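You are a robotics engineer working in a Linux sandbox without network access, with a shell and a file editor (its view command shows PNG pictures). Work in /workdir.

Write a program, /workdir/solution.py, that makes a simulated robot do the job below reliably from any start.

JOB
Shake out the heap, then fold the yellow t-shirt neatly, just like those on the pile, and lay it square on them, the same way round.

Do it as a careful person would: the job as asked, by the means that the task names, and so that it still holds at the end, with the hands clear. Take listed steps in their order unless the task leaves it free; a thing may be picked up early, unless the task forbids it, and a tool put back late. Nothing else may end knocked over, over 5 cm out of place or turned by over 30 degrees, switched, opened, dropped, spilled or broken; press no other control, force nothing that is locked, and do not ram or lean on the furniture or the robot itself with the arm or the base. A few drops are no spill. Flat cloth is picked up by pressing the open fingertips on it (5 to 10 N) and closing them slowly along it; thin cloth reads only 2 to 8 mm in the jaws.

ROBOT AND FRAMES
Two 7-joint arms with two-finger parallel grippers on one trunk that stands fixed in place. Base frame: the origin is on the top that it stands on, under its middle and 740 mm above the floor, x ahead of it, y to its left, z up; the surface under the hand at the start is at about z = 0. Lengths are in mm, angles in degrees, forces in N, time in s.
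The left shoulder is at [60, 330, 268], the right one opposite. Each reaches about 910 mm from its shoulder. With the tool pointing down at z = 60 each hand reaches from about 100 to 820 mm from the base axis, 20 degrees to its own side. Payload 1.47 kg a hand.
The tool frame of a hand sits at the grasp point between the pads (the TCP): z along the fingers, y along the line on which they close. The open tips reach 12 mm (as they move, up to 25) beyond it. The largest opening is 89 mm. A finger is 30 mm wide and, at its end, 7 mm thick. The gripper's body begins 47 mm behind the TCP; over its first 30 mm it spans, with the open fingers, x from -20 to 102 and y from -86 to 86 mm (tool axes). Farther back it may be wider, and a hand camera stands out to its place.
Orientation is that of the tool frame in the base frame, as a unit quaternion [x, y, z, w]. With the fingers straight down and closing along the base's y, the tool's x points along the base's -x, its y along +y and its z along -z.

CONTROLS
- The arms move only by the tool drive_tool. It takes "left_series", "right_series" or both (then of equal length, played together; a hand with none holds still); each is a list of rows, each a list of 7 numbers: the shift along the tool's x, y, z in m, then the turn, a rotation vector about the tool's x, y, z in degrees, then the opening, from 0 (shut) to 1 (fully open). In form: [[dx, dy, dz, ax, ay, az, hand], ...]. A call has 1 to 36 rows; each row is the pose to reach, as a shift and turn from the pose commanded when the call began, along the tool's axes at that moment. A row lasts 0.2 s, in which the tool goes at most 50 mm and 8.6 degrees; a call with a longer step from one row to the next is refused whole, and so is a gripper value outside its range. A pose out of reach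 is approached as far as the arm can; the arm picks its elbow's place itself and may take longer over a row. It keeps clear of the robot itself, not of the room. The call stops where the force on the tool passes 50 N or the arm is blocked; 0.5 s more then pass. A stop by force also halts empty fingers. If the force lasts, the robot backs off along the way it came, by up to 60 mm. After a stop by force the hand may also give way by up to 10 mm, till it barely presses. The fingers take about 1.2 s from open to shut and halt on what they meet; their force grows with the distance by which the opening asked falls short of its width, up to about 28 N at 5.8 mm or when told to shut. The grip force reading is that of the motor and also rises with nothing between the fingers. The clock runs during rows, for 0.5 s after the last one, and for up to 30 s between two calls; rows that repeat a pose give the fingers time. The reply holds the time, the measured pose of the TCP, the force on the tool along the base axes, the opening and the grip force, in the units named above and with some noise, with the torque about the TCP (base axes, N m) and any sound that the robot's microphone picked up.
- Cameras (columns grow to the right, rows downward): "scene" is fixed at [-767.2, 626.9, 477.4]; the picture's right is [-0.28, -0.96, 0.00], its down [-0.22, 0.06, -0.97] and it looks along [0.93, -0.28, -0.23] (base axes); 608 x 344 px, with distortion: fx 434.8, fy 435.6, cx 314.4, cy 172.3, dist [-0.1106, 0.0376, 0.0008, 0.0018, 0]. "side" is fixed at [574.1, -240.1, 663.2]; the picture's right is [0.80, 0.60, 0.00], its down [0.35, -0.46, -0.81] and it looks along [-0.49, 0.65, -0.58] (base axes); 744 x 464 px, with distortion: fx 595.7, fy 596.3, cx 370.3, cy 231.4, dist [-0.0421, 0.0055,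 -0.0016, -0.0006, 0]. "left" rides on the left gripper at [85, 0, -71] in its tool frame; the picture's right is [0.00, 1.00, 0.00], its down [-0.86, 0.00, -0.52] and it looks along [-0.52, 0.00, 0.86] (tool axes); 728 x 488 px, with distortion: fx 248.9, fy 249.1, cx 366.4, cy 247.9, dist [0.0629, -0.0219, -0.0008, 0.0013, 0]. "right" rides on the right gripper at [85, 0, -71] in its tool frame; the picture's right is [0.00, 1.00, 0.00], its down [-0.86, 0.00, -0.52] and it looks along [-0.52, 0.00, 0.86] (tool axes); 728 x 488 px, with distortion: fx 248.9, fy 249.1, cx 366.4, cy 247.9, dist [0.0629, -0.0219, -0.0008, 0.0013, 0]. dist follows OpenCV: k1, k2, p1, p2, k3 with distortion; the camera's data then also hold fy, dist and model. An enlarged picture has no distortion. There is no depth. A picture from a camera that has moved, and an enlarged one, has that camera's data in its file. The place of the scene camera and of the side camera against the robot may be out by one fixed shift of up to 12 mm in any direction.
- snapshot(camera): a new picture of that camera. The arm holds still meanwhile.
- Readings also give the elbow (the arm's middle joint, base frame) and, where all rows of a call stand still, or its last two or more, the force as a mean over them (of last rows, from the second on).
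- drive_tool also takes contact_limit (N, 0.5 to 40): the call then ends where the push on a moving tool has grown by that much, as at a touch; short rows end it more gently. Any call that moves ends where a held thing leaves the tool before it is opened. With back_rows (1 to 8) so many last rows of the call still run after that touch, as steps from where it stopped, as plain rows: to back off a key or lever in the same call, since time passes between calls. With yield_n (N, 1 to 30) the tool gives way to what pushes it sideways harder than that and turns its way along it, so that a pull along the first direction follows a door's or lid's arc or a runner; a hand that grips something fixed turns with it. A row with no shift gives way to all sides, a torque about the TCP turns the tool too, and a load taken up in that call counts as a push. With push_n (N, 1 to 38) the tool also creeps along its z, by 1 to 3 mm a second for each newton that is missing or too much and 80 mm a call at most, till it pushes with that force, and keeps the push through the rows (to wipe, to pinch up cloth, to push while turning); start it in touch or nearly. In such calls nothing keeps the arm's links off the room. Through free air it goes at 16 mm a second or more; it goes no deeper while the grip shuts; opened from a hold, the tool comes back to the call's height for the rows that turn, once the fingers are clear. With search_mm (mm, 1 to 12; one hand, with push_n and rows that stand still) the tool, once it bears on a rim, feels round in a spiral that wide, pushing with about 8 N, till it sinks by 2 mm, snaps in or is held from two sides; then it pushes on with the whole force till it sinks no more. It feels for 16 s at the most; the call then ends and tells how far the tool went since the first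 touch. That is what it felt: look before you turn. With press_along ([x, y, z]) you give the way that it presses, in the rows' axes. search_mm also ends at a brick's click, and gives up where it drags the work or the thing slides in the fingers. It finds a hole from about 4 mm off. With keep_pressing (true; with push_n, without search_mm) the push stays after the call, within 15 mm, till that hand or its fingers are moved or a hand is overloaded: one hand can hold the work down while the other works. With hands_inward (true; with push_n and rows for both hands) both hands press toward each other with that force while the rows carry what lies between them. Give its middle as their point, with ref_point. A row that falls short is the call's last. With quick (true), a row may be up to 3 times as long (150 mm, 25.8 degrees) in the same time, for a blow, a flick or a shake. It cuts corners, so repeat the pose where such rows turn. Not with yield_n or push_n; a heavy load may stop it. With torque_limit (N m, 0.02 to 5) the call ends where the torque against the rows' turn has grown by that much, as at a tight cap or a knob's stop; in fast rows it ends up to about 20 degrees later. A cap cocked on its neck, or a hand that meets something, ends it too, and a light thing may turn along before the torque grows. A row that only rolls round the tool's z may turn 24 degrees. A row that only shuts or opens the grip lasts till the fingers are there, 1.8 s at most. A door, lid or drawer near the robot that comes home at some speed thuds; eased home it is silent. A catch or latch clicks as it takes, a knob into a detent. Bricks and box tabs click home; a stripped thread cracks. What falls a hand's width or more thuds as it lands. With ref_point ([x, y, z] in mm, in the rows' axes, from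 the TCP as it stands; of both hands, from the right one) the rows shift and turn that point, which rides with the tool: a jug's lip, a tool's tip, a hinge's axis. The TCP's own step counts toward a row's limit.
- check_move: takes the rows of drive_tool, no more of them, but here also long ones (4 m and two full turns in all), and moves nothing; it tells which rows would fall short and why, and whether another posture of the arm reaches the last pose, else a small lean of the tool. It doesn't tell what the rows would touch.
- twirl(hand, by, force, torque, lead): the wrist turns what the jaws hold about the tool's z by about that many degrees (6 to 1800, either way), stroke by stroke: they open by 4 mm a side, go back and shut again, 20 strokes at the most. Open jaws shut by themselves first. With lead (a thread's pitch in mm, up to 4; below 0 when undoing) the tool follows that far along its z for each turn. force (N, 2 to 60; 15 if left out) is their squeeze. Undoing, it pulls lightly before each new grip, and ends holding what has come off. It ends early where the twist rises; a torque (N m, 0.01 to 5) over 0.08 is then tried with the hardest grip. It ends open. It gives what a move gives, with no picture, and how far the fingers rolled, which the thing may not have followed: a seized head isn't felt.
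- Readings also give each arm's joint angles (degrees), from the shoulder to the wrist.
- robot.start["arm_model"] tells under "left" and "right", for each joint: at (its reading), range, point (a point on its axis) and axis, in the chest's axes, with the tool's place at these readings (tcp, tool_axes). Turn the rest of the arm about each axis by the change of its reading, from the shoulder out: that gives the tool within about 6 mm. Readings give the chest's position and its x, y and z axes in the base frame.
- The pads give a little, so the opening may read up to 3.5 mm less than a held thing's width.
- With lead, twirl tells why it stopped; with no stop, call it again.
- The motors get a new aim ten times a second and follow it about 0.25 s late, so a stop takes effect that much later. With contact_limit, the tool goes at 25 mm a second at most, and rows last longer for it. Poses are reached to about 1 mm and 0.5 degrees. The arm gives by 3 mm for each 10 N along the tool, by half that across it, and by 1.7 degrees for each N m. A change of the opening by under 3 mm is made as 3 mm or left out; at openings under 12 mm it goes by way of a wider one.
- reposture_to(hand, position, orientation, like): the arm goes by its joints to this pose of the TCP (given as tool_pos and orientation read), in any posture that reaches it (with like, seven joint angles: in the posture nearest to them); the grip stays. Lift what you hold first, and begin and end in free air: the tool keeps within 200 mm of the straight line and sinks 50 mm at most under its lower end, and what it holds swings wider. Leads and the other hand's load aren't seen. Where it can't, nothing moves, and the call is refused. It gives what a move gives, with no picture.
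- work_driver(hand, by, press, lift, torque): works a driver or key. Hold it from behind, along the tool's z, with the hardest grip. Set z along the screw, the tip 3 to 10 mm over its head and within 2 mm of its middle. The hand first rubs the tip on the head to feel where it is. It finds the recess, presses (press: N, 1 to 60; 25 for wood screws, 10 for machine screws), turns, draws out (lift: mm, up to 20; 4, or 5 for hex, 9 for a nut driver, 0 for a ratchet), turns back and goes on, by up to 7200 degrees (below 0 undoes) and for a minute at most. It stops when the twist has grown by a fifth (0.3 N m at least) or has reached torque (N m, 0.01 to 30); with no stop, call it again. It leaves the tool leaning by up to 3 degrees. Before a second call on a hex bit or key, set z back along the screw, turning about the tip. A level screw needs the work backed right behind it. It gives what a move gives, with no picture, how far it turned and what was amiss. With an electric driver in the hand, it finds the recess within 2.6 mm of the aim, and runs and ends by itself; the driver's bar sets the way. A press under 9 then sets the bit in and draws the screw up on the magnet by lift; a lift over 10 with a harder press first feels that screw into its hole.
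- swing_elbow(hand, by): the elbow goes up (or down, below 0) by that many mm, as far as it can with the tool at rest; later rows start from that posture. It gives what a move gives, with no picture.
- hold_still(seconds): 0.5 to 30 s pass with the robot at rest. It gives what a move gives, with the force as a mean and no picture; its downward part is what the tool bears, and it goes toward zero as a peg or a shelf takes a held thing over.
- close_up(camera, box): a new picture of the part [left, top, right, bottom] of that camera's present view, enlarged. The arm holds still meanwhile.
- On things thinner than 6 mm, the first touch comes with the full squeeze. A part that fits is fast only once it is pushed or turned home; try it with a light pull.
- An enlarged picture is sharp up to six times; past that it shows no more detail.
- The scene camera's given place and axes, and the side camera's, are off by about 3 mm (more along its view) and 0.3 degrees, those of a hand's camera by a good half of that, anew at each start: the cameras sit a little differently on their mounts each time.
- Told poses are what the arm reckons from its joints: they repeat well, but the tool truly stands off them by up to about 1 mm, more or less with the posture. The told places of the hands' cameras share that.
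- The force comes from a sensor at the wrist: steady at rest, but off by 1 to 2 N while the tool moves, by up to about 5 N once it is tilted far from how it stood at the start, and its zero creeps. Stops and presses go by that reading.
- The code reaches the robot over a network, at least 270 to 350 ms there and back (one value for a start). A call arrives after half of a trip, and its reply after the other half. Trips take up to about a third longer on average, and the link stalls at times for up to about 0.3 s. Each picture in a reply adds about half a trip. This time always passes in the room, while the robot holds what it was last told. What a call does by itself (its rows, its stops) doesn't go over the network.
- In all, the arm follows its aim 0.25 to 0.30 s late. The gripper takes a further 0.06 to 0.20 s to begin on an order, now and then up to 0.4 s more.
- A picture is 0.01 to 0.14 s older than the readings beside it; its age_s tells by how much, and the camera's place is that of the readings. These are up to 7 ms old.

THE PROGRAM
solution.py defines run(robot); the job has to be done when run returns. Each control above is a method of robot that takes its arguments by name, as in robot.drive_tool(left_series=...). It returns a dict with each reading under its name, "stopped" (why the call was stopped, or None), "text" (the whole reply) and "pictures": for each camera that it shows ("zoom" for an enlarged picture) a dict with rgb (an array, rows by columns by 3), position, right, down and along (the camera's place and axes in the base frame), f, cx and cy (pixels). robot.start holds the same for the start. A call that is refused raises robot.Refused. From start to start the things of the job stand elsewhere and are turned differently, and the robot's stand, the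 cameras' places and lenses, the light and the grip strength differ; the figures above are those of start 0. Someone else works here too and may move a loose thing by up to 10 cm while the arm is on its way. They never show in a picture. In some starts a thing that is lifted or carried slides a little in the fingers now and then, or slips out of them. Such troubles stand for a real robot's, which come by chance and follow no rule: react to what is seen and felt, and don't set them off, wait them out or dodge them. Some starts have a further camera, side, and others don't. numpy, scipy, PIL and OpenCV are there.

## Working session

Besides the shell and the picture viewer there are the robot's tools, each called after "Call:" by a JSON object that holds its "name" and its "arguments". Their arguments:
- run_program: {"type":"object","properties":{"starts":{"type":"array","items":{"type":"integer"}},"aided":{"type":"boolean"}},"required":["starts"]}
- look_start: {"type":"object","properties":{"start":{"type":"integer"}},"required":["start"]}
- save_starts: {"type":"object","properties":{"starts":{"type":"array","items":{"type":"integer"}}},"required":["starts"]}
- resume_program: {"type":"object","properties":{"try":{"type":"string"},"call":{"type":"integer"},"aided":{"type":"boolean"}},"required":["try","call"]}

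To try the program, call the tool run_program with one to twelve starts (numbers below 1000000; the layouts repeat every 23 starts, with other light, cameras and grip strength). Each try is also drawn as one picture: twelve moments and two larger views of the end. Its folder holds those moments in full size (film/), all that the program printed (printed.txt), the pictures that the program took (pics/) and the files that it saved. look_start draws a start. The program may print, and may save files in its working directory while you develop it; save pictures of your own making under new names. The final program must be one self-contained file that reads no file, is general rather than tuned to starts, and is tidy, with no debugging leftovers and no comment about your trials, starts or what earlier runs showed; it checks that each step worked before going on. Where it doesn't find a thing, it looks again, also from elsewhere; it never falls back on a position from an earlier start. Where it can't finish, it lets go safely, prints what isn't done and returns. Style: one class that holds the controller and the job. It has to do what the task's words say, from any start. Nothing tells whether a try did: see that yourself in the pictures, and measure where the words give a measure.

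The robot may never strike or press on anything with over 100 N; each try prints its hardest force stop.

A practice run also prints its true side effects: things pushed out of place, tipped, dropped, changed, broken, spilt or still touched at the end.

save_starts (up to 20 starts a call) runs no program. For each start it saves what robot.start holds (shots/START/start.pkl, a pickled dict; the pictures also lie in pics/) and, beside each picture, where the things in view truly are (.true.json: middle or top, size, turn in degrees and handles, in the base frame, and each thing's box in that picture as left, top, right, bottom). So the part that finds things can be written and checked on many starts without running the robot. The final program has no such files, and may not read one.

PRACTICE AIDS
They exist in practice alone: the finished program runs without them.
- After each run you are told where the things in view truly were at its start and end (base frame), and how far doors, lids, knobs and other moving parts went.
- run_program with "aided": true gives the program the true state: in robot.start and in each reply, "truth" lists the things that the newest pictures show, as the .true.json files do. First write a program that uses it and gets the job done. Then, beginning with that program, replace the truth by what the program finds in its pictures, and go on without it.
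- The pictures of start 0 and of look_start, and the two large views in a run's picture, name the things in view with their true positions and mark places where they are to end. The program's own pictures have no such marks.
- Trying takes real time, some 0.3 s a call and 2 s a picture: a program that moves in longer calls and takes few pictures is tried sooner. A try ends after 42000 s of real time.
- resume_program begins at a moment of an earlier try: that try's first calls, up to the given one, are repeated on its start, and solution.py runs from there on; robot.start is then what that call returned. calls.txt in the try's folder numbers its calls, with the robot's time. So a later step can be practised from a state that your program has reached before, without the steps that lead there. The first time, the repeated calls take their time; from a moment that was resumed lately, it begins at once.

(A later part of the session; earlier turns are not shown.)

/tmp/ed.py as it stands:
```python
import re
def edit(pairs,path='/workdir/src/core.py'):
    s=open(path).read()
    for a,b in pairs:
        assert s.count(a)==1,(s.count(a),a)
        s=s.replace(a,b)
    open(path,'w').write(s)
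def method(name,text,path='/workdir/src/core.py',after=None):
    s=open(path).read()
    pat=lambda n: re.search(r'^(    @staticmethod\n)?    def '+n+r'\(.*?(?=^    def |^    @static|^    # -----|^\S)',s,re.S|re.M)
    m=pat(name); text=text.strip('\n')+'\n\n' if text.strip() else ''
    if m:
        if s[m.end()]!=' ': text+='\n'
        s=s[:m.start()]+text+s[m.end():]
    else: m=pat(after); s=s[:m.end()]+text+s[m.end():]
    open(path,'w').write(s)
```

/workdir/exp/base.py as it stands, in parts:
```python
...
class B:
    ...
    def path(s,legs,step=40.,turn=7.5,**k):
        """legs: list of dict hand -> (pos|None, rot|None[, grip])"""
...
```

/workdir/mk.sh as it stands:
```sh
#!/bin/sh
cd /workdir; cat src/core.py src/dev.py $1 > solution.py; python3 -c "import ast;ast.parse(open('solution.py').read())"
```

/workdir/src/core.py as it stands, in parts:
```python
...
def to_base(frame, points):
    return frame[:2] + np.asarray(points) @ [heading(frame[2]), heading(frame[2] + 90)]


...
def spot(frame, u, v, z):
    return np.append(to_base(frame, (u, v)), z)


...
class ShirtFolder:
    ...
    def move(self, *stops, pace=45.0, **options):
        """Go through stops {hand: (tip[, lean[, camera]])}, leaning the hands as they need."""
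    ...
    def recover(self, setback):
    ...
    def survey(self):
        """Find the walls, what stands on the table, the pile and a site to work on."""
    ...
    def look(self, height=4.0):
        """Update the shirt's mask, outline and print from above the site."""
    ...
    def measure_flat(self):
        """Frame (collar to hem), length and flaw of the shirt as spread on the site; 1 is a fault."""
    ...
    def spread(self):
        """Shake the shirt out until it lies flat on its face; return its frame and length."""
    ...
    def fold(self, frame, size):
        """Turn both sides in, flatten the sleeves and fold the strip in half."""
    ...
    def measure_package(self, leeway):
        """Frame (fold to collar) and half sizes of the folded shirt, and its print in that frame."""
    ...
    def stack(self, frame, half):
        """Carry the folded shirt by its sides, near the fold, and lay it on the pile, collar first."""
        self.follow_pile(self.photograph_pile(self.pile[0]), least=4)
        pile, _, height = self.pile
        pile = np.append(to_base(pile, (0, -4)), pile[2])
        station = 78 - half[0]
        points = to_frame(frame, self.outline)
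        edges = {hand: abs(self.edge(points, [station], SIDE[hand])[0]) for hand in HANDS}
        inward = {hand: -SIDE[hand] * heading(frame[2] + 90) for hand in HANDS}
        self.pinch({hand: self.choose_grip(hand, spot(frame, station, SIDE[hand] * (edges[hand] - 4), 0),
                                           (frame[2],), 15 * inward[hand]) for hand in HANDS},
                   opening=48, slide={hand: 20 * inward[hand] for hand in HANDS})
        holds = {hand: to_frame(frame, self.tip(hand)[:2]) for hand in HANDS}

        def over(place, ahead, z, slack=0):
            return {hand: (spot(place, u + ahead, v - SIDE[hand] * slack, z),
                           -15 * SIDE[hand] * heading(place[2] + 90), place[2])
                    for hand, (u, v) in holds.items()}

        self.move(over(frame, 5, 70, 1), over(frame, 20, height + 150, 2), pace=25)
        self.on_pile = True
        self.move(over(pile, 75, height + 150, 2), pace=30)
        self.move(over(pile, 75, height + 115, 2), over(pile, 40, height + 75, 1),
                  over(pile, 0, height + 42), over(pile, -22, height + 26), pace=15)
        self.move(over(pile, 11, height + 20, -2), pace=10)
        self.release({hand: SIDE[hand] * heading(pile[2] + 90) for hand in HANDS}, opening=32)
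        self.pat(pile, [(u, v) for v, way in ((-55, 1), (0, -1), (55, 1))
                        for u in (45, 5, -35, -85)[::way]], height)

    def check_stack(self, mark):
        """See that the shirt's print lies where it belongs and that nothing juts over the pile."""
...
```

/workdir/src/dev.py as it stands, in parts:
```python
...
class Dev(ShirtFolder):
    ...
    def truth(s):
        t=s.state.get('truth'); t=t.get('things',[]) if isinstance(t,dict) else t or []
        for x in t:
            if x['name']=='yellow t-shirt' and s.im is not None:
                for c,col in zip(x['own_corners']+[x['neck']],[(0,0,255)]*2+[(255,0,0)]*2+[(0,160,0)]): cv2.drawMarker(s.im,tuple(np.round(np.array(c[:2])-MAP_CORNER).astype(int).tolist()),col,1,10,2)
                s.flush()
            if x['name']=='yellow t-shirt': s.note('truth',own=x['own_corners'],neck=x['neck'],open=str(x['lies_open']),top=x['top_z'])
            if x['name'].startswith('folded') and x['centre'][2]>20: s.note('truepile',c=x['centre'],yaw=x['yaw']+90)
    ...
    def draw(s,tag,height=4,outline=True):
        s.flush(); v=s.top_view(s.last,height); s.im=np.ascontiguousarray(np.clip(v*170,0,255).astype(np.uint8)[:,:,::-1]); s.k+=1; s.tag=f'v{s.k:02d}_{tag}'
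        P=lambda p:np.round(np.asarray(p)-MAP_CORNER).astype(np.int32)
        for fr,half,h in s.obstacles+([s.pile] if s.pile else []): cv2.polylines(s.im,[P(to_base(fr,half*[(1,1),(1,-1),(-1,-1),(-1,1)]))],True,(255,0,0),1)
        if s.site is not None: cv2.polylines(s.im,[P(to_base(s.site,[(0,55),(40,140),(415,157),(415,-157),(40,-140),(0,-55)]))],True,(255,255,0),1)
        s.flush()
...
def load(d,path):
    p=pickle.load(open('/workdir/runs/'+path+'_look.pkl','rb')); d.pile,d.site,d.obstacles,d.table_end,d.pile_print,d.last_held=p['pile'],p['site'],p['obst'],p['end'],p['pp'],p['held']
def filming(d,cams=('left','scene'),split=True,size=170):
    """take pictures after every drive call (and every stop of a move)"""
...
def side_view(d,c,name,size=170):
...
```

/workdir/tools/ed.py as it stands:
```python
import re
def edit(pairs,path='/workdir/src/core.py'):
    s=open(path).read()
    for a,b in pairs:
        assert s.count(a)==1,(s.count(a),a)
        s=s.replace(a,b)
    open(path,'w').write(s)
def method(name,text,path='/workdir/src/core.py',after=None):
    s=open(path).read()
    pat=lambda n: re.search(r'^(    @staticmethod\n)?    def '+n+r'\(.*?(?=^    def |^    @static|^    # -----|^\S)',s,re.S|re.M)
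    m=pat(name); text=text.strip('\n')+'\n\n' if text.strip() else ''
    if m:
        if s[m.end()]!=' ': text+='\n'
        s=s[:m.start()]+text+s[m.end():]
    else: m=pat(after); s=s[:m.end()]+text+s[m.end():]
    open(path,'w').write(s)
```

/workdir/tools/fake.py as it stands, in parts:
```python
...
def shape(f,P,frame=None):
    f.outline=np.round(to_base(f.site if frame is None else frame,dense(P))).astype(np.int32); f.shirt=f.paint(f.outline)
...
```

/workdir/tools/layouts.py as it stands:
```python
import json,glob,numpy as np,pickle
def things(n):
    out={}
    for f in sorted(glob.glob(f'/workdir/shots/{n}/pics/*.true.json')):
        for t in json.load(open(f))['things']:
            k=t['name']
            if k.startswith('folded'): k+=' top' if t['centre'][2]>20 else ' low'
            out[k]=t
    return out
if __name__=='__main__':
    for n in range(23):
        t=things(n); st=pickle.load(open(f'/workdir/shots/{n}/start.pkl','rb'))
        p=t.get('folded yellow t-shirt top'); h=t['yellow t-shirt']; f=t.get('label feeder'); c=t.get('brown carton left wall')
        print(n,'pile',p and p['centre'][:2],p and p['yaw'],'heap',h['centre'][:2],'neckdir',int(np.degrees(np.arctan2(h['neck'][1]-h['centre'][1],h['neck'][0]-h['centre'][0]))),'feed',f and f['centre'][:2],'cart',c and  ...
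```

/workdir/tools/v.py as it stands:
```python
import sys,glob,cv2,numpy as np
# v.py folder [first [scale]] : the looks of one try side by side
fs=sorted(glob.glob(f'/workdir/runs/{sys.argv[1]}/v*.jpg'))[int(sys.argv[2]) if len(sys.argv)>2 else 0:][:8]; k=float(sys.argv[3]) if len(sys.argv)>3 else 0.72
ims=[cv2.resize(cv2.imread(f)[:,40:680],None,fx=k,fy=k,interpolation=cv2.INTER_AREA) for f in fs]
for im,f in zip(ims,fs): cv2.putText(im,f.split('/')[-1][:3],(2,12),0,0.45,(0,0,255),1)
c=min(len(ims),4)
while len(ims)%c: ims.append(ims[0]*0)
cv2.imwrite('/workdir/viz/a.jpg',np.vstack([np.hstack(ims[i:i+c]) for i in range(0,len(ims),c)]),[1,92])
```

```bash
cd /workdir && ls runs | tail -30 | tr '\n' ' '; grep -n "look v" runs/029_start6/log.txt | head -20; grep -n "look v\|>>" runs/042_start7/log.txt | cut -c1-90 | head -50; cat tools/foldrows.py; cat tools/s.sh; cat tools/f.py
```

```text
036_start6 037_start6 038_start6 039_start6 040_start6 041_start6 042_start0 042_start1 042_start10 042_start12 042_start14 042_start19 042_start2 042_start3 042_start4 042_start5 042_start7 042_start9 043_start0 043_start1 043_start10 043_start12 043_start14 043_start19 043_start2 043_start3 043_start4 043_start5 043_start7 043_start9 11:[12 24s r23] # look v02_look area=29.4 print=0.0
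28:[25 60s r538] # look v03_look area=40.1 print=0.0
45:[38 93s r984] # look v04_look area=38.5 print=0.0
62:[51 122s r1303] # look v05_look area=50.1 print=0.0
82:[67 168s r1884] # look v06_look area=112.4 print=1.0
102:[83 212s r2231] # look v07_look area=114.0 print=0.0
122:[99 251s r2719] # look v08_look area=99.6 print=0.0
143:[116 297s r3102] # look v09_look area=133.8 print=0.0
11:[12 23s r22] # look v02_look area=28.7 print=0.0
15:[12 23s r22] # >> shake_heap 
29:[25 57s r792] # look v03_look area=40.0 print=0.0
33:[25 57s r792] # >> shake_by_pair 
51:[42 99s r1553] # look v04_look area=58.8 print=0.0
55:[42 99s r1553] # >> shake_by_pair 
64:[48 120s r1868] # >> set_down 
78:[63 148s r2307] # look v05_look area=40.6 print=0.0
82:[63 148s r2307] # >> shake_by_pair 
100:[80 194s r3035] # look v06_look area=82.1 print=0.0
104:[80 194s r3035] # >> shake_by_pair 
122:[97 238s r3688] # look v07_look area=113.1 print=1.0
126:[97 238s r3689] # >> shake_by_pair 
144:[114 284s r4297] # look v08_look area=116.6 print=0.0
148:[114 284s r4298] # >> shake_by_pair 
166:[131 329s r5097] # look v09_look area=84.6 print=0.0
170:[131 329s r5098] # >> shake_by_hem 
189:[149 374s r5667] # look v10_look area=133.9 print=0.0
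192:[149 374s r5667] # >> fold_side 
207:[163 403s r5953] # look v11_look area=110.7 print=0.0
210:[163 403s r5953] # >> fold_side 
225:[177 435s r6238] # look v12_look area=80.7 print=0.0
229:[177 435s r6238] # >> pat 
240:[186 462s r6614] # >> fold_in_half 
258:[203 499s r7061] # look v13_look area=42.5 print=1.0
262:[203 499s r7061] # >> set_down 
269:[210 509s r7070] # look v14_look area=43.8 print=1.0
273:[210 509s r7070] # >> shake_by_corner 
287:[223 539s r7685] # look v15_look area=46.6 print=0.0
291:[223 539s r7686] # >> shake_by_pair 
309:[240 588s r8450] # look v16_look area=103.0 print=1.0
import sys,re,cv2,numpy as np
# foldrows.py run s1,s2 : the look before the first fold_side and the 3 after, last fold attempt that got furthest
run=sys.argv[1]; w=int(sys.argv[3]) if len(sys.argv)>3 else 400; rows=[]
for s in sys.argv[2].split(','):
    L=open(f'/workdir/runs/{run}_start{s}/log.txt').read().split('\n'); looks=[]; marks=[]
    for l in L:
        m=re.search(r'# look (v\d+_look)',l)
        if m: looks.append(m.group(1))
        if '>> fold_in_half' in l: marks.append(len(looks))
    for k in marks:
        ims=[]
        for t in looks[k-3:k+1]:
            im=cv2.imread(f'/workdir/runs/{run}_start{s}/{t}.jpg')[20:600,110:690]; im=cv2.resize(im,(w,w),interpolation=cv2.INTER_AREA); cv2.putText(im,s+' '+t[:3],(2,12),0,0.45,(0,0,255),1); ims.append(im)
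        while len(ims)<4: ims.append(ims[0]*0)
        rows.append(np.hstack(ims))
cv2.imwrite('/workdir/viz/a.jpg',np.vstack(rows),[1,92])
#!/bin/sh
# s.sh folder firstlook firstshot count : looks and shots in one picture
cd /workdir; grep -E "# (strip|package|hem|setback|flat|placed|edges)|Error|Setback" runs/$1/log.txt | cut -c1-220; python3 tools/v.py $1 ${2:-0} 0.76
python3 - $1 ${3:-0} ${4:-20} <<'P'
import sys,glob,cv2,numpy as np
a=cv2.imread('viz/a.jpg'); fs=sorted(glob.glob(f'runs/{sys.argv[1]}/f*.jpg'))[int(sys.argv[2]):][:int(sys.argv[3])]
if fs:
    ims=[cv2.convertScaleAbs(cv2.resize(cv2.imread(f),None,fx=.82,fy=.82,interpolation=cv2.INTER_AREA),alpha=1.3) for f in fs]
    while len(ims)%6: ims.append(ims[0]*0)
    b=np.vstack([np.hstack(ims[i:i+6]) for i in range(0,len(ims),6)]); w=max(a.shape[1],b.shape[1])
    cv2.imwrite('viz/a.jpg',np.vstack([np.pad(x,((0,0),(0,w-x.shape[1]),(0,0))) for x in (a,b)]),[1,92])
P
import sys,glob,cv2,numpy as np
# f.py folder first count [cols]
fs=sorted(glob.glob(f'/workdir/runs/{sys.argv[1]}/f*.jpg'))[int(sys.argv[2]):][:int(sys.argv[3])]; c=int(sys.argv[4]) if len(sys.argv)>4 else 5
ims=[cv2.imread(f) for f in fs]
while len(ims)%c: ims.append(ims[0]*0)
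cv2.imwrite('/workdir/viz/b.jpg',np.vstack([np.hstack(ims[i:i+c]) for i in range(0,len(ims),c)]),[1,92])
```

```bash
cd /workdir && cat > src/t3.py <<'E'
def script(d):
    load(d,'029_start6/v09'); d.look(); frame,size,flaw=d.measure_flat()
    half=d.fold_in_half
    def half2(*a):
        filming(d,cams=('left','scene'),split=False); d.focus=spot(d.site,180,0,60)
        try: half(*a)
        finally: d.film=False
    d.fold_in_half=half2
    d.fold(frame,size)
    frame,half,mark=d.measure_package(9)
    side_view(d,[*frame[:2],20],'package')
    d.stack(frame,half)
    try: d.check_stack(mark)
    finally: d.draw('end',d.pile[2]+18,False); d.truth(); side_view(d,[*d.pile[0][:2],40],'pile')
E
./mk.sh src/t3.py
```

```text
(no output)
```

Call:
{"name": "resume_program", "arguments": {"try": "029_start6", "call": 116, "aided": true}}

```text
start 6: the program ran to its end; ended at 498 s after 98 calls; force stops 0; side effects: none; picture: runs/044_start6/film.png
truly, at the start (base frame, mm): yellow t-shirt middle [263.0, 307.0, 28.0], its own corners (two of the hem, then the upper outer ends) [[198.0, 317.0, 2.0], [237.0, 234.0, 2.0], [271.0, 211.0, 1.0], [209.0, 383.0, 1.0]], the middle of its top edge [365.0, 298.0, 2.0], 20% lying open; address label middle [495.0, 90.0, 75.0], turned -90.0 degrees; folded yellow t-shirt middle [338.0, 601.0, 31.0], turned -90.0 degrees; label feeder middle [521.0, 90.0, 38.0], turned -90.0 degrees; folded yellow t-shirt middle [343.0, 600.0, 10.0], turned -90.0 degrees; brown carton left top flap middle [382.0, -75.0, 8.0], turned to 0.0 degrees (shut 90.0, open 0.0); brown carton left wall middle [295.0, -75.0, 8.0], turned to 2.0 degrees (shut 90.0, open 0.0); brown carton front top flap middle [386.0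, -105.0, 2.0], turned to 0.0 degrees (shut 90.0, open 0.0); brown carton middle [295.0, -105.0, 2.0], turned -90.0 degrees; brown carton left bottom flap middle [208.0, -75.0, 8.0], turned to 0.0 degrees (shut 90.0, open 0.0); brown carton front bottom flap middle [204.0, -105.0, 2.0], turned to 0.0 degrees (shut 90.0, open 0.0)
truly, at the end (base frame, mm): yellow t-shirt middle [327.0, 597.0, 54.0], its own corners (two of the hem, then the upper outer ends) [[411.0, 655.0, 49.0], [366.0, 526.0, 54.0], [351.0, 559.0, 55.0], [363.0, 650.0, 51.0]], the middle of its top edge [444.0, 595.0, 43.0], 28% lying open; brown carton back top flap middle [386.0, -265.0, 11.0], turned to 0.0 degrees (shut 90.0, open 0.0); brown carton back wall middle [295.0, -265.0, 11.0], turned to 178.0 degrees (shut 90.0, open 0.0); brown carton back bottom flap middle [204.0, -265.0, 11.0], turned to 0.0 degrees (shut 90.0, open 0.0); folded yellow t-shirt middle [351.0, 598.0, 31.0], turned -90.0 degrees; brown carton front top flap middle [386.0, -105.0, 2.0], turned to 0.0 degrees (shut 90.0, open 0.0); brown carton middle [295.0, -105.0, 2.0], turned -90.0 degrees; brown carton left top flap middle [382.0, -75.0, 8.0], turned to 0.0 degrees (shut 90.0, open 0.0); brown carton left wall middle [295.0, -75.0, 8.0], turned to 2.0 degrees (shut 90.0, open 0.0); folded yellow t-shirt middle [355.0, 597.0, 10.0], turned -90.0 degrees; brown carton front bottom flap middle [204.0, -105.0, 2.0], turned to 0.0 degrees (shut 90.0, open 0.0); brown carton left bottom flap middle [208.0, -75.0, 8.0], turned to 0.0 degrees (shut 90.0, open 0.0)
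truly, parts that move: brown carton left top flap turns from 90 (shut) to 0 (open) degrees: 0 at the start, 0 to 0 on the way, 0 at the end; brown carton left wall turns from 90 (shut) to 0 (open) degrees: 2 at the start, 2 to 2 on the way, 2 at the end; brown carton front top flap turns from 90 (shut) to 0 (open) degrees: 0 at the start, 0 to 0 on the way, 0 at the end; brown carton left bottom flap turns from 90 (shut) to 0 (open) degrees: 0 at the start, 0 to 0 on the way, 0 at the end; brown carton front bottom flap turns from 90 (shut) to 0 (open) degrees: 0 at the start, 0 to 0 on the way, 0 at the end; brown carton back top flap turns from 90 (shut) to 0 (open) degrees: 0 at the start, 0 to 0 on the way, 0 at the end; brown carton back wall turns from 90 (shut) to 0 (open) degrees: 178 at the start, 178 to 178 on the way, 178 at the end; brown carton back bottom flap turns from 90 (shut) to 0 (open) degrees: 0 at the start, 0 to 0 on the way, 0 at the end
```

```bash
cd /workdir; sh tools/s.sh 044_start6 0 0 12; grep -E "truth|truepile" runs/044_start6/log.txt | tail -8 | cut -c1-200
```

```text
[1 297s r1] # flat frame=[223,267,11] length=419.0 crease=2.5 size=0.2 hem=0.0 sides=0.1 neck=0.3 collar=0.1 skew=0.4 slope=0.6 sleeves=-0.8
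[15 328s r118] # edges side=-1.0 edge=[91,89,89,92,92,93,94,95,96,95,94,92,88,84]
[29 357s r234] # edges side=1.0 edge=[73,79,83,84,85,88,90,91,92,93,94,94,95,96]
[29 357s r234] # strip low=2.0 high=433.8 left=[72,79,84,84,88,90,92,93,94,94,95,95] right=[-90,-88,-89,-91,-93,-94,-96,-96,-95,-92,-87,-83]
[48 398s r455] # hem u=276.9
[68 426s r633] # package frame=[445,310,14] size=[228,187] mark=[-10,-8,-9] length=0.1 width=0.1 jut=0.1 fill=0.6 middle=0.4 turn=0.8
[97 496s r1120] # placed jut=[6,0,-3,11] shift=[1,-5] turn=9.9
[1 297s r1] # truth own=[[610,500,3],[652,208,4],[389,118,7],[312,466,1]] neck=[236,265,2] open=0.9 top=35.0
[15 328s r118] # truth own=[[612,501,3],[628,284,24],[361,258,19],[312,466,1]] neck=[237,264,2] open=0.7 top=39.0
[29 357s r234] # truth own=[[635,398,21],[629,284,24],[361,258,19],[322,344,12]] neck=[242,262,2] open=0.5 top=38.0
[68 426s r633] # truth own=[[503,366,7],[497,247,14],[473,276,14],[454,359,10]] neck=[546,324,2] open=0.3 top=37.0
[97 496s r1120] # truth own=[[411,655,49],[366,526,54],[351,559,55],[363,650,51]] neck=[444,595,43] open=0.3 top=76.0
[97 496s r1120] # truepile c=[351,598,31] yaw=0.0Traceback (most recent call last):
  File "<stdin>", line 6, in <module>
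    return _nx.concatenate(arrs, 1, dtype=dtype, casting=casting)
           ~~~~~~~~~~~~~~~^^^^^^^^^^^^^^^^^^^^^^^^^^^^^^^^^^^^^^^
ValueError: all the input array dimensions except for the concatenation axis must match exactly, but along dimension 0, the array at index 0 has size 213 and the array at index 2 has size 426
```

View /workdir/viz/a.jpg

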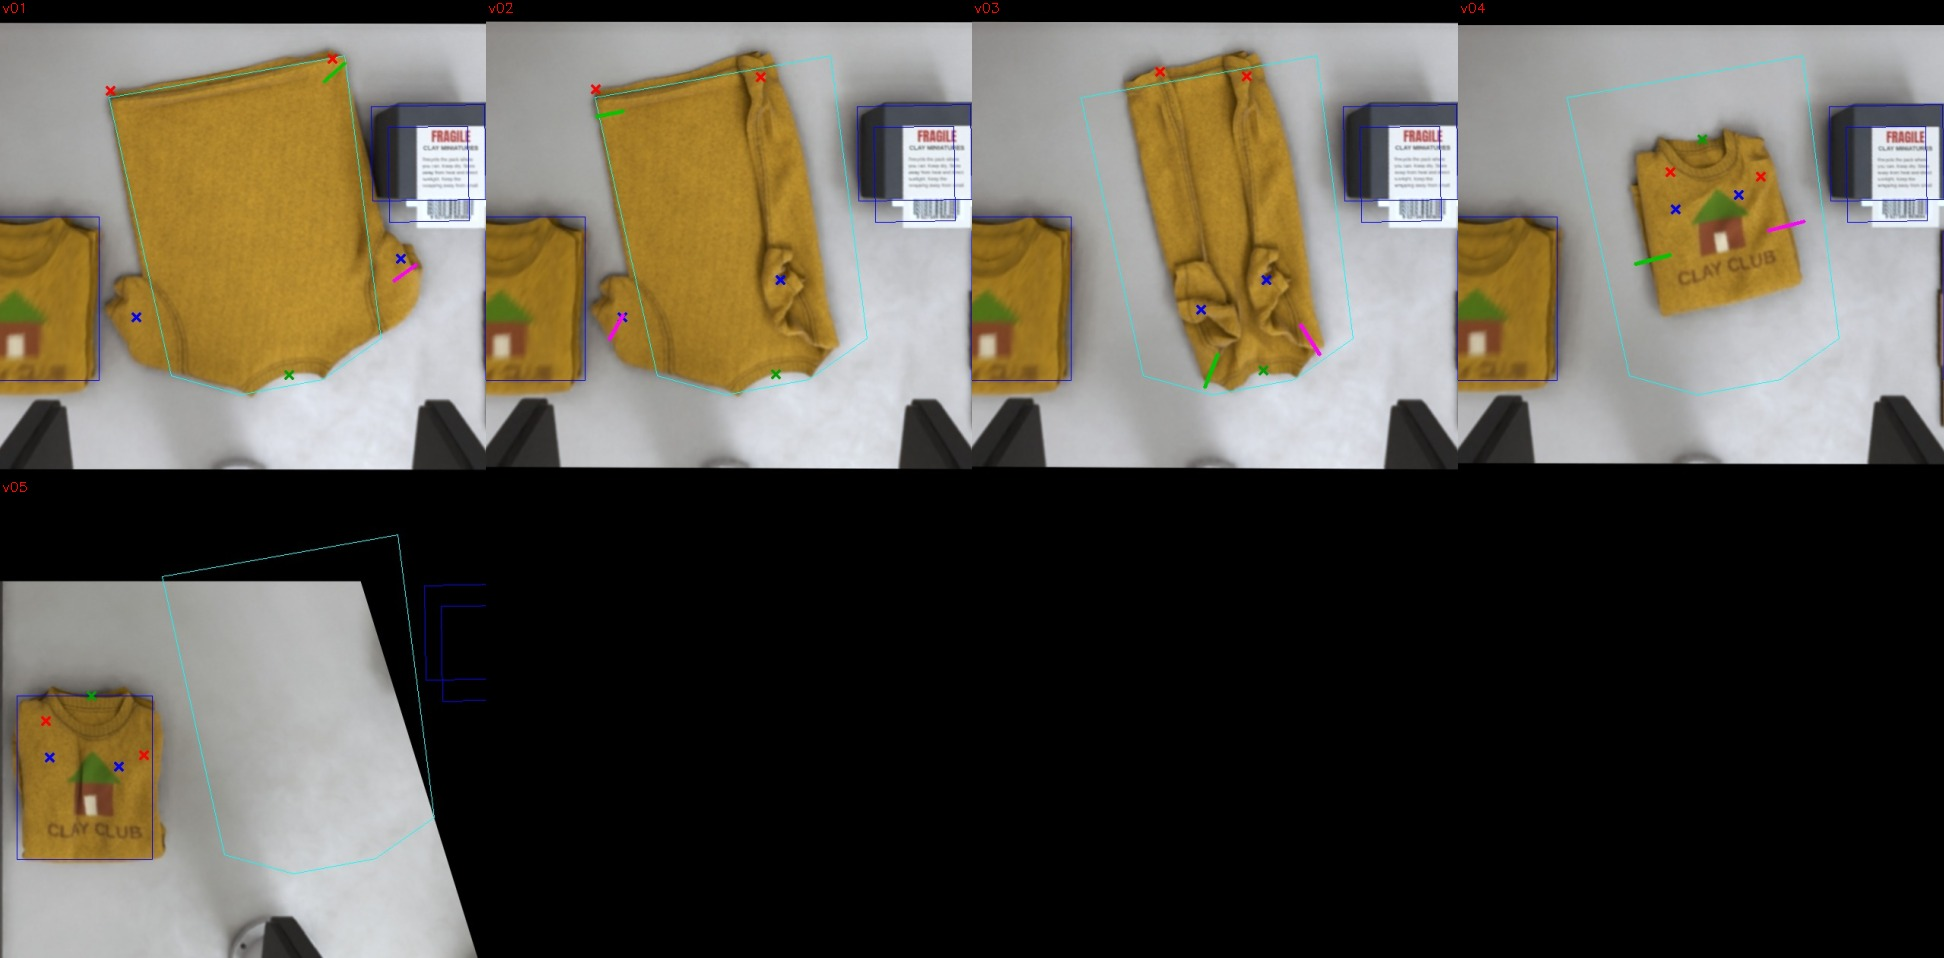

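```bash
cd /workdir && grep -E "truepile" runs/044_start6/log.txt runs/029_start6/log.txt | cut -c1-200; ls runs/044_start6 runs/044_start6/film; python3 -c "
import cv2,numpy as np,glob
a=cv2.imread('runs/044_start6/film.png'); print(a.shape)
fs=sorted(glob.glob('runs/044_start6/f*.jpg')); print([cv2.imread(f).shape for f in fs])
ims=[cv2.imread(f) for f in fs]
ims=[np.pad(i,((0,520-i.shape[0]),(0,0),(0,0))) for i in ims]
while len(ims)%5: ims.append(ims[0]*0)
cv2.imwrite('viz/b.jpg',cv2.convertScaleAbs(np.vstack([np.hstack(ims[i:i+5]) for i in range(0,len(ims),5)]),alpha=1.3))
"
```

```text
runs/044_start6/log.txt:[97 496s r1120] # truepile c=[351,598,31] yaw=0.0
runs/029_start6/log.txt:[10 20s r19] # truepile c=[338,601,31] yaw=0.0
runs/044_start6:
calls.txt
f01.jpg
f02.jpg
f03.jpg
f04.jpg
f05.jpg
f06.jpg
f07.jpg
f08.jpg
film
film.png
log.txt
pics
printed.txt
solution.py
v01_look.jpg
v01_look.pkl
v02_look.jpg
v02_look.pkl
v03_look.jpg
v03_look.pkl
v04_look.jpg
v04_look.pkl
v05_end.jpg

runs/044_start6/film:
00_0s.png
01_28s.png
02_57s.png
03_84s.png
04_108s.png
05_139s.png
06_165s.png
07_212s.png
08_271s.png
09_336s.png
10_422s.png
11_498s.png
(1000, 1280, 3)
[(520, 390, 3), (520, 390, 3), (520, 390, 3), (520, 390, 3), (520, 390, 3), (520, 390, 3), (260, 390, 3), (260, 390, 3)]
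```

View /workdir/viz/b.jpg

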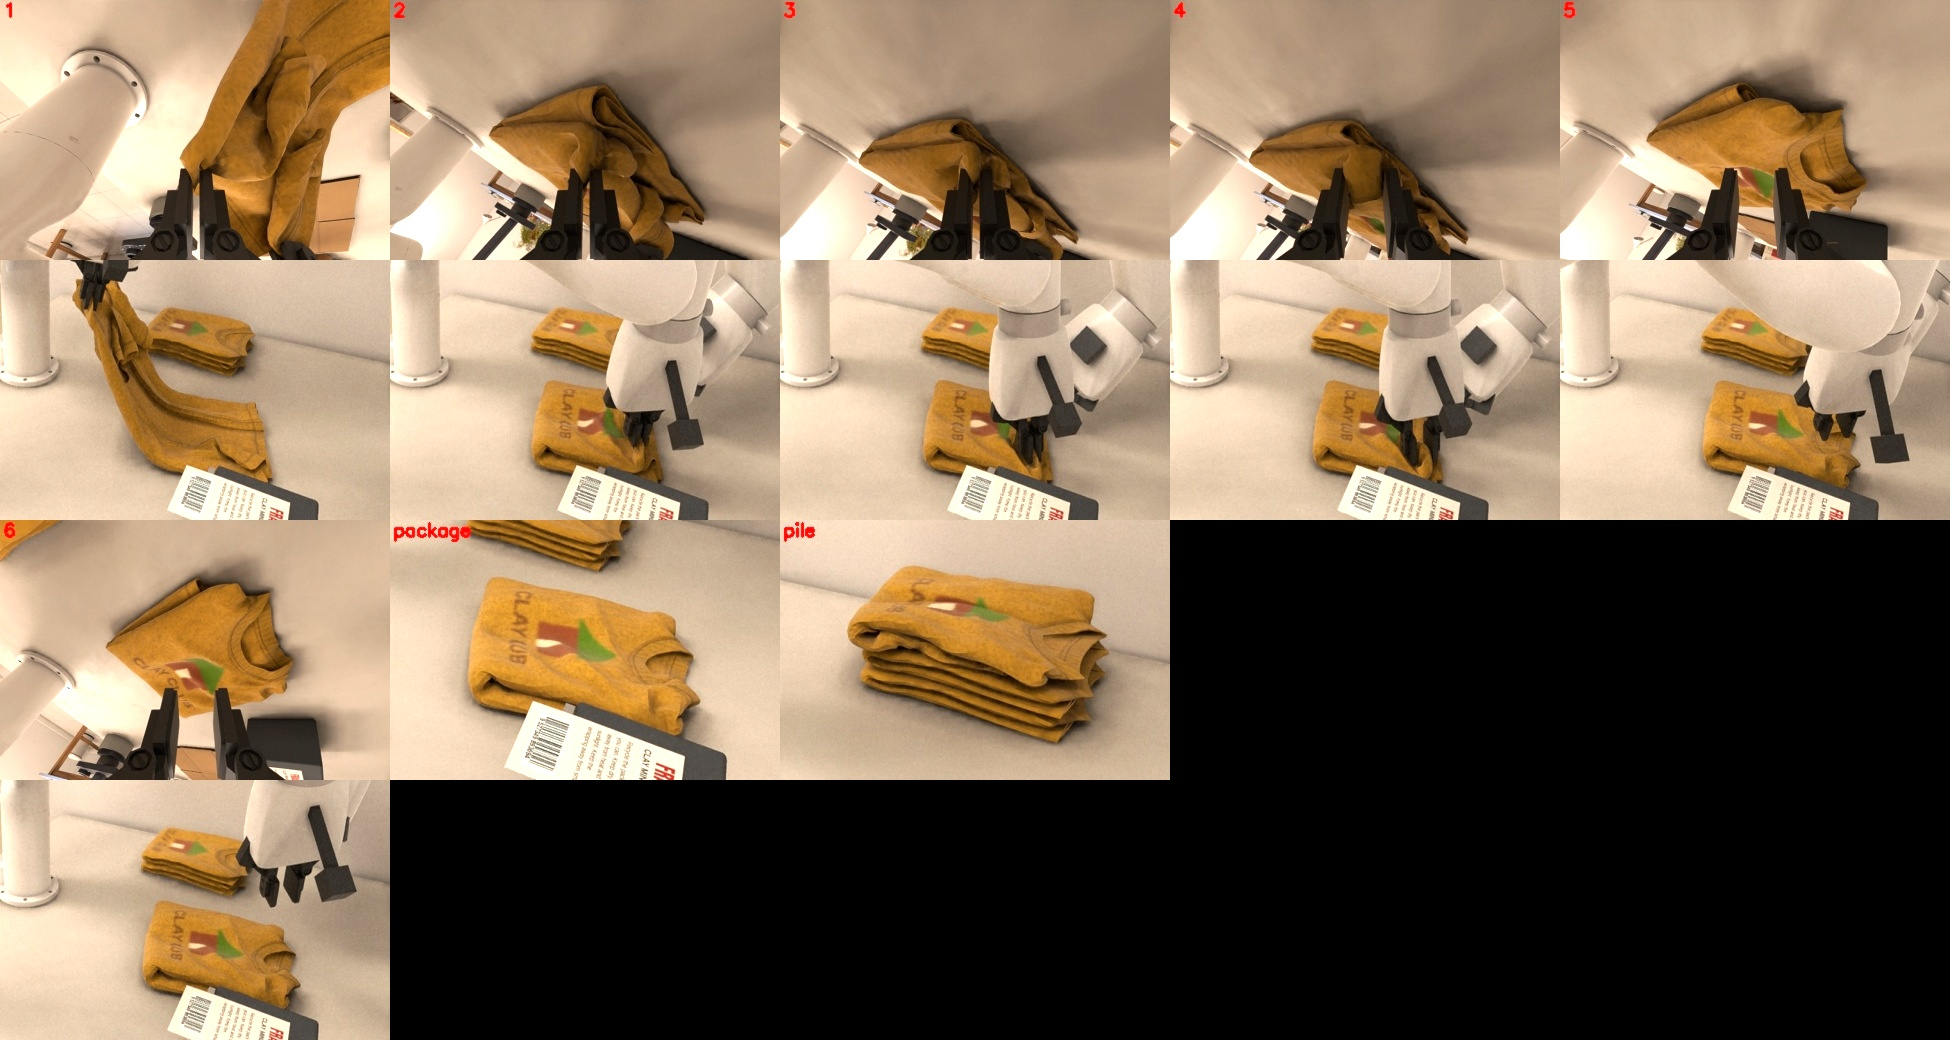

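```bash
cd /workdir && sed -n '/>> stack/,$p' runs/044_start6/log.txt | cut -c1-110; grep "survey" runs/029_start6/log.txt | cut -c1-200; ls runs/044_start6/pics | tail -12; cat tools/off.py | head -30
```

```text
[69 426s r634] # >> stack 
[70 431s r636]   l[335,565,379]t12 F1 w88.8 r[350,-300,300]t0 F0 w88.3 [-40,-29,-4,118,6,82,-45] [6,-37,0,134,
[71 431s r637] # pinch g={l:([388,389,0] [4,-15] 14.0) r:([432,214,0] [-4,15] 14.0)}
[72 433s r638]   l[388,389,190]t15 F1 w88.8 r[350,-300,300]t0 F0 w88.3 [-15,-25,-5,144,14,63,-12] [6,-37,0,134
[73 436s r640]   l[388,388,190]t15 F1 w88.8 r[432,214,190]t15 F0 w88.3 [-15,-25,-5,144,14,63,-12] [47,30,7,82,
[74 438s r642]   l[388,389,95]t15 F1 w47.5 r[431,214,95]t15 F0 w48.5 [-13,-15,-6,153,19,45,-18] [46,36,7,89,10
[75 441s r654]   l[388,389,14]t15 F1 w47.5 r[433,214,21]t44 F0 w48.5 [-9,0,-7,155,31,30,-30] [95,48,-39,118,-3
[76 443s r675]   l[394,369,13]t15 F5 w5.3 r[430,234,20]t44 F1 w8.9 [-7,0,-5,155,33,28,-28] [95,50,-39,114,-1,-
[77 447s r720]   l[413,372,186]t15 F1 w4.8 r[448,241,186]t15 F0 w6.0 [-11,-21,-5,142,15,60,-9] [45,38,10,70,6,
[78 451s r778]   l[376,668,187]t0 F1 w4.8 r[380,532,189]t68 F0 w6.0 [-22,0,-24,120,0,60,-47] [67,76,8,39,5,-2,
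[79 456s r847]   l[281,669,62]t1 F1 w4.8 r[281,529,64]t61 F1 w6.0 [-28,2,-29,142,2,37,-59] [69,78,17,50,3,-8,6
[80 457s r880]   l[313,671,57]t0 F3 w4.8 r[314,527,56]t61 F1 w6.0 [-26,6,-27,138,5,37,-57] [66,83,21,43,0,-4,5
[81 459s r902]   l[313,671,56]t0 F1 w31.7 r[315,528,57]t61 F3 w31.9 [-26,6,-27,138,5,37,-57] [66,83,21,43,0,-4
[82 461s r922]   l[313,693,102]t20 F1 w31.7 r[314,506,101]t46 F0 w31.9 [-23,-5,-29,146,-34,27,-24] [71,67,4,52
[83 462s r925]   l[313,693,171]t22 F1 w31.7 r[314,505,171]t48 F0 w31.9 [-23,-16,-26,143,-35,39,-24] [66,61,11,
[84 464s r926]   l[313,693,171]t22 F1 w31.7 r[293,436,191]t27 F0 w88.8 [-23,-16,-26,143,-35,39,-24] [75,51,-2,
[85 467s r928]   l[313,693,171]t22 F1 w31.7 r[350,-301,300]t0 F0 w88.8 [-23,-16,-26,143,-35,39,-24] [6,-37,0,1
[86 469s r929]   l[312,576,190]t0 F0 w88.8 r[350,-300,299]t0 F0 w88.8 [-15,-25,-26,141,-13,62,-33] [6,-37,0,13
[86 469s r929] # >> pat 
[87 470s r930]   l[382,545,189]t0 F1 w88.8 r[350,-300,299]t0 F0 w88.8 [-32,-15,-2,135,-1,60,-33] [6,-37,0,134,
[88 472s r932]   l[381,545,132]t0 F0 w29.5 r[350,-300,299]t0 F0 w88.8 [-32,-10,-2,140,-1,50,-33] [6,-37,0,134,
[89 474s r936]   l[382,545,67]t0 F0 w29.5 r[350,-300,299]t0 F0 w88.8 [-31,-2,-3,145,0,37,-34] [6,-37,0,134,0,8
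[90 476s r959]   l[383,546,53]t0 F4 w29.5 r[350,-300,299]t0 F0 w88.8 [-31,0,-3,145,0,34,-34] [6,-37,0,134,0,83
[91 477s r978]   l[382,546,52]t0 F6 w29.5 r[350,-300,299]t0 F0 w88.8 [-31,0,-3,146,0,34,-34] [6,-37,0,134,0,83
[91 477s r978] # floor z=15.0
[92 485s r1062]   l[381,599,85]t0 F1 w29.5 r[350,-300,299]t0 F0 w88.8 [-29,1,-11,137,0,42,-40] [6,-37,0,134,0,
[93 491s r1116]   l[251,655,88]t0 F1 w29.5 r[350,-300,299]t0 F0 w88.8 [-38,-7,-22,146,-4,41,-57] [6,-37,0,134,
[94 492s r1117]   l[251,655,158]t0 F1 w29.5 r[350,-300,299]t0 F1 w88.8 [-42,-15,-17,140,-6,54,-55] [6,-37,0,13
[95 494s r1118]   l[251,576,190]t0 F0 w88.3 r[350,-300,299]t0 F0 w88.8 [-40,-31,-11,147,-6,64,-46] [6,-37,0,13
[96 496s r1119]   l[335,566,380]t12 F1 w88.3 r[350,-300,299]t0 F1 w88.8 [-41,-29,-4,118,6,82,-45] [6,-37,0,134
[97 496s r1120] # placed jut=[6,0,-3,11] shift=[1,-5] turn=9.9
[97 496s r1120] # truth own=[[411,655,49],[366,526,54],[351,559,55],[363,650,51]] neck=[444,595,43] open=0.3 t
[97 496s r1120] # truepile c=[351,598,31] yaw=0.0
[98 496s r1121] end
[10 20s r19] # survey end=[714,736] pile=([337,604,0] [108,89] 37.0) mark=[314,605,2] site=[220,275,10] obst=([528,81,1] [62,75] 78.0) ([500,81,1] [62,53] 78.0) ([328,-192,0] [98,198] 8.0)
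217_zoom.json
217_zoom.png
223_zoom.json
223_zoom.png
224_zoom.json
224_zoom.png
226_zoom.json
226_zoom.png
255_zoom.json
255_zoom.png
256_zoom.json
256_zoom.png
import sys,json,pickle,glob,numpy as np,cv2
sys.path[:0]=['/workdir/src','/workdir/tools']
from core import *
import core
class Dummy:
    class Refused(Exception): pass
    def __init__(s,n=7): s.start=pickle.load(open(f'/workdir/shots/{n}/start.pkl','rb'))
def pic(path):
    c=json.load(open(path[:-4]+'.json')); c['rgb']=cv2.imread(path)[:,:,::-1].copy(); return ShirtFolder.balance(c)
def fmt(v): return str(np.round(np.array(v,float)).astype(int).tolist()).replace(' ','')
def fromlook(path,cls=ShirtFolder,height=4):
    p=pickle.load(open(path,'rb')); f=cls(Dummy()); f.pile,f.site,f.obstacles,f.table_end,f.pile_print=p['pile'],p['site'],p['obst'],p['end'],p['pp']
    f.photograph=lambda *a,**k: f.balance(p); f.note=lambda w,**v: print('  ',w,{k:fmt(a) for k,a in v.items()}); f.picture=f.look(height); return f
```

```bash
cd /workdir && grep -E "truepile|placed" runs/03[5-9]_start6/log.txt runs/04[01]_start6/log.txt | cut -c1-150; for r in 039 040 041; do grep -A12 "def stack" runs/${r}_start6/solution.py >/dev/null; grep -n "over(pile" runs/${r}_start6/solution.py | cut -c1-170; done
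```

```text
runs/038_start6/log.txt:[91 489s r1056] # truepile c=[338,601,31] yaw=0.0
runs/038_start6/log.txt:[102 511s r1198] # truepile c=[338,601,31] yaw=0.0
runs/039_start6/log.txt:[38 502s r458] # truepile c=[338,601,31] yaw=0.0
runs/039_start6/log.txt:[50 531s r735] # truepile c=[338,601,31] yaw=0.0
runs/040_start6/log.txt:[36 505s r643] # truepile c=[340,599,31] yaw=-1.0
runs/040_start6/log.txt:[48 533s r935] # truepile c=[340,599,31] yaw=-1.0
1047:        self.move(over(pile, half[0] + 10, top), pace=25)
1049:        self.move(over(pile, half[0] + 10, height + hang + 10), pace=15)
1050:        self.move(*(over(pile, half[0] + 5 - hang * np.cos(angle), height + 10 + (hang - 15) * np.sin(angle), lean)
1052:                  over(pile, station, height + 18, 30), pace=20)
1049:        self.move(over(pile, 75, height + 150, 2), pace=30)
1050:        self.move(over(pile, 75, height + 115, 2), over(pile, 40, height + 75, 1),
1051:                  over(pile, 0, height + 42), over(pile, -22, height + 26), pace=15)
1052:        self.move(over(pile, 0, height + 20), pace=10)
1049:        self.move(over(pile, 75, height + 150, 2), pace=30)
1050:        self.move(over(pile, 75, height + 115, 2), over(pile, 40, height + 75, 1),
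1051:                  over(pile, 0, height + 42), over(pile, -22, height + 26), pace=15)
1052:        self.move(over(pile, 0, height + 20), pace=10)
```

```bash
cd /workdir && cat > /tmp/e.py <<'E'
import sys; sys.path.insert(0,'/workdir/tools')
from ed import *
edit([("pile = np.append(to_base(pile, (0, -4)), pile[2])","pile = np.append(to_base(pile, (9, -1)), pile[2])"),
("self.move(over(pile, 11, height + 20, -2), pace=10)","self.move(over(pile, 0, height + 20, -2), pace=10)"),
("for u in (45, 5, -35, -85)[::way]], height)","for u in (36, -4, -44, -94)[::way]], height)")])
E
python3 /tmp/e.py
cat > src/t1.py <<'E'
CAP=8600
def script(d):
    look=d.look
    def look2(*a,**k):
        p=look(*a,**k)
        if d.spreading and time.time()-d.t0>CAP:
            if d.measure_flat()[2]>1 or d.shirt_print: raise KeyError('cap')
        return p
    d.look=look2; d.spreading=False
    d.survey()
    for _ in range(3):
        try:
            d.spreading=True; flat=d.spread(); d.spreading=False
            d.fold(*flat)
            frame,half,mark=d.measure_package(9)
            side_view(d,[*frame[:2],20],'package')
            break
        except d.Setback as e: d.recover(e)
    else: return
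    d.stack(frame,half)
    try: d.check_stack(mark)
    finally: d.draw('end',d.pile[2]+18,False); d.truth(); side_view(d,[*d.pile[0][:2],40],'pile')
E
./mk.sh src/t1.py; python3 tools/fake.py 17,8,21 stack | cut -c1-200
```

```text
17 site [220,260,10] pile [329,574,10]
 stack 44s cpu1.0 apart  45 room   3 own 126 reach 189-433 lean 15 j6  25 j7  49 p 15/15 | room   2 own 192 reach 371-634 lean 69 j6  -9 j7  64 p 34/14 
8 site [240,165,10] pile [246,481,-4]
 stack 44s cpu1.0 apart  27 room   3 own  61 reach 184-381 lean 30 j6  20 j7  68 p 15/15 | room  -2 own 192 reach 371-626 lean 24 j6  17 j7  80 p 16/ 7 
21 site [190,65,10] pile [349,379,-6]
 stack 44s cpu1.0 apart  38 room   3 own  87 reach 187-394 lean 15 j6  13 j7  34 p 15/15 | room   3 own 192 reach 368-600 lean 15 j6  21 j7  75 p 15/15 
```

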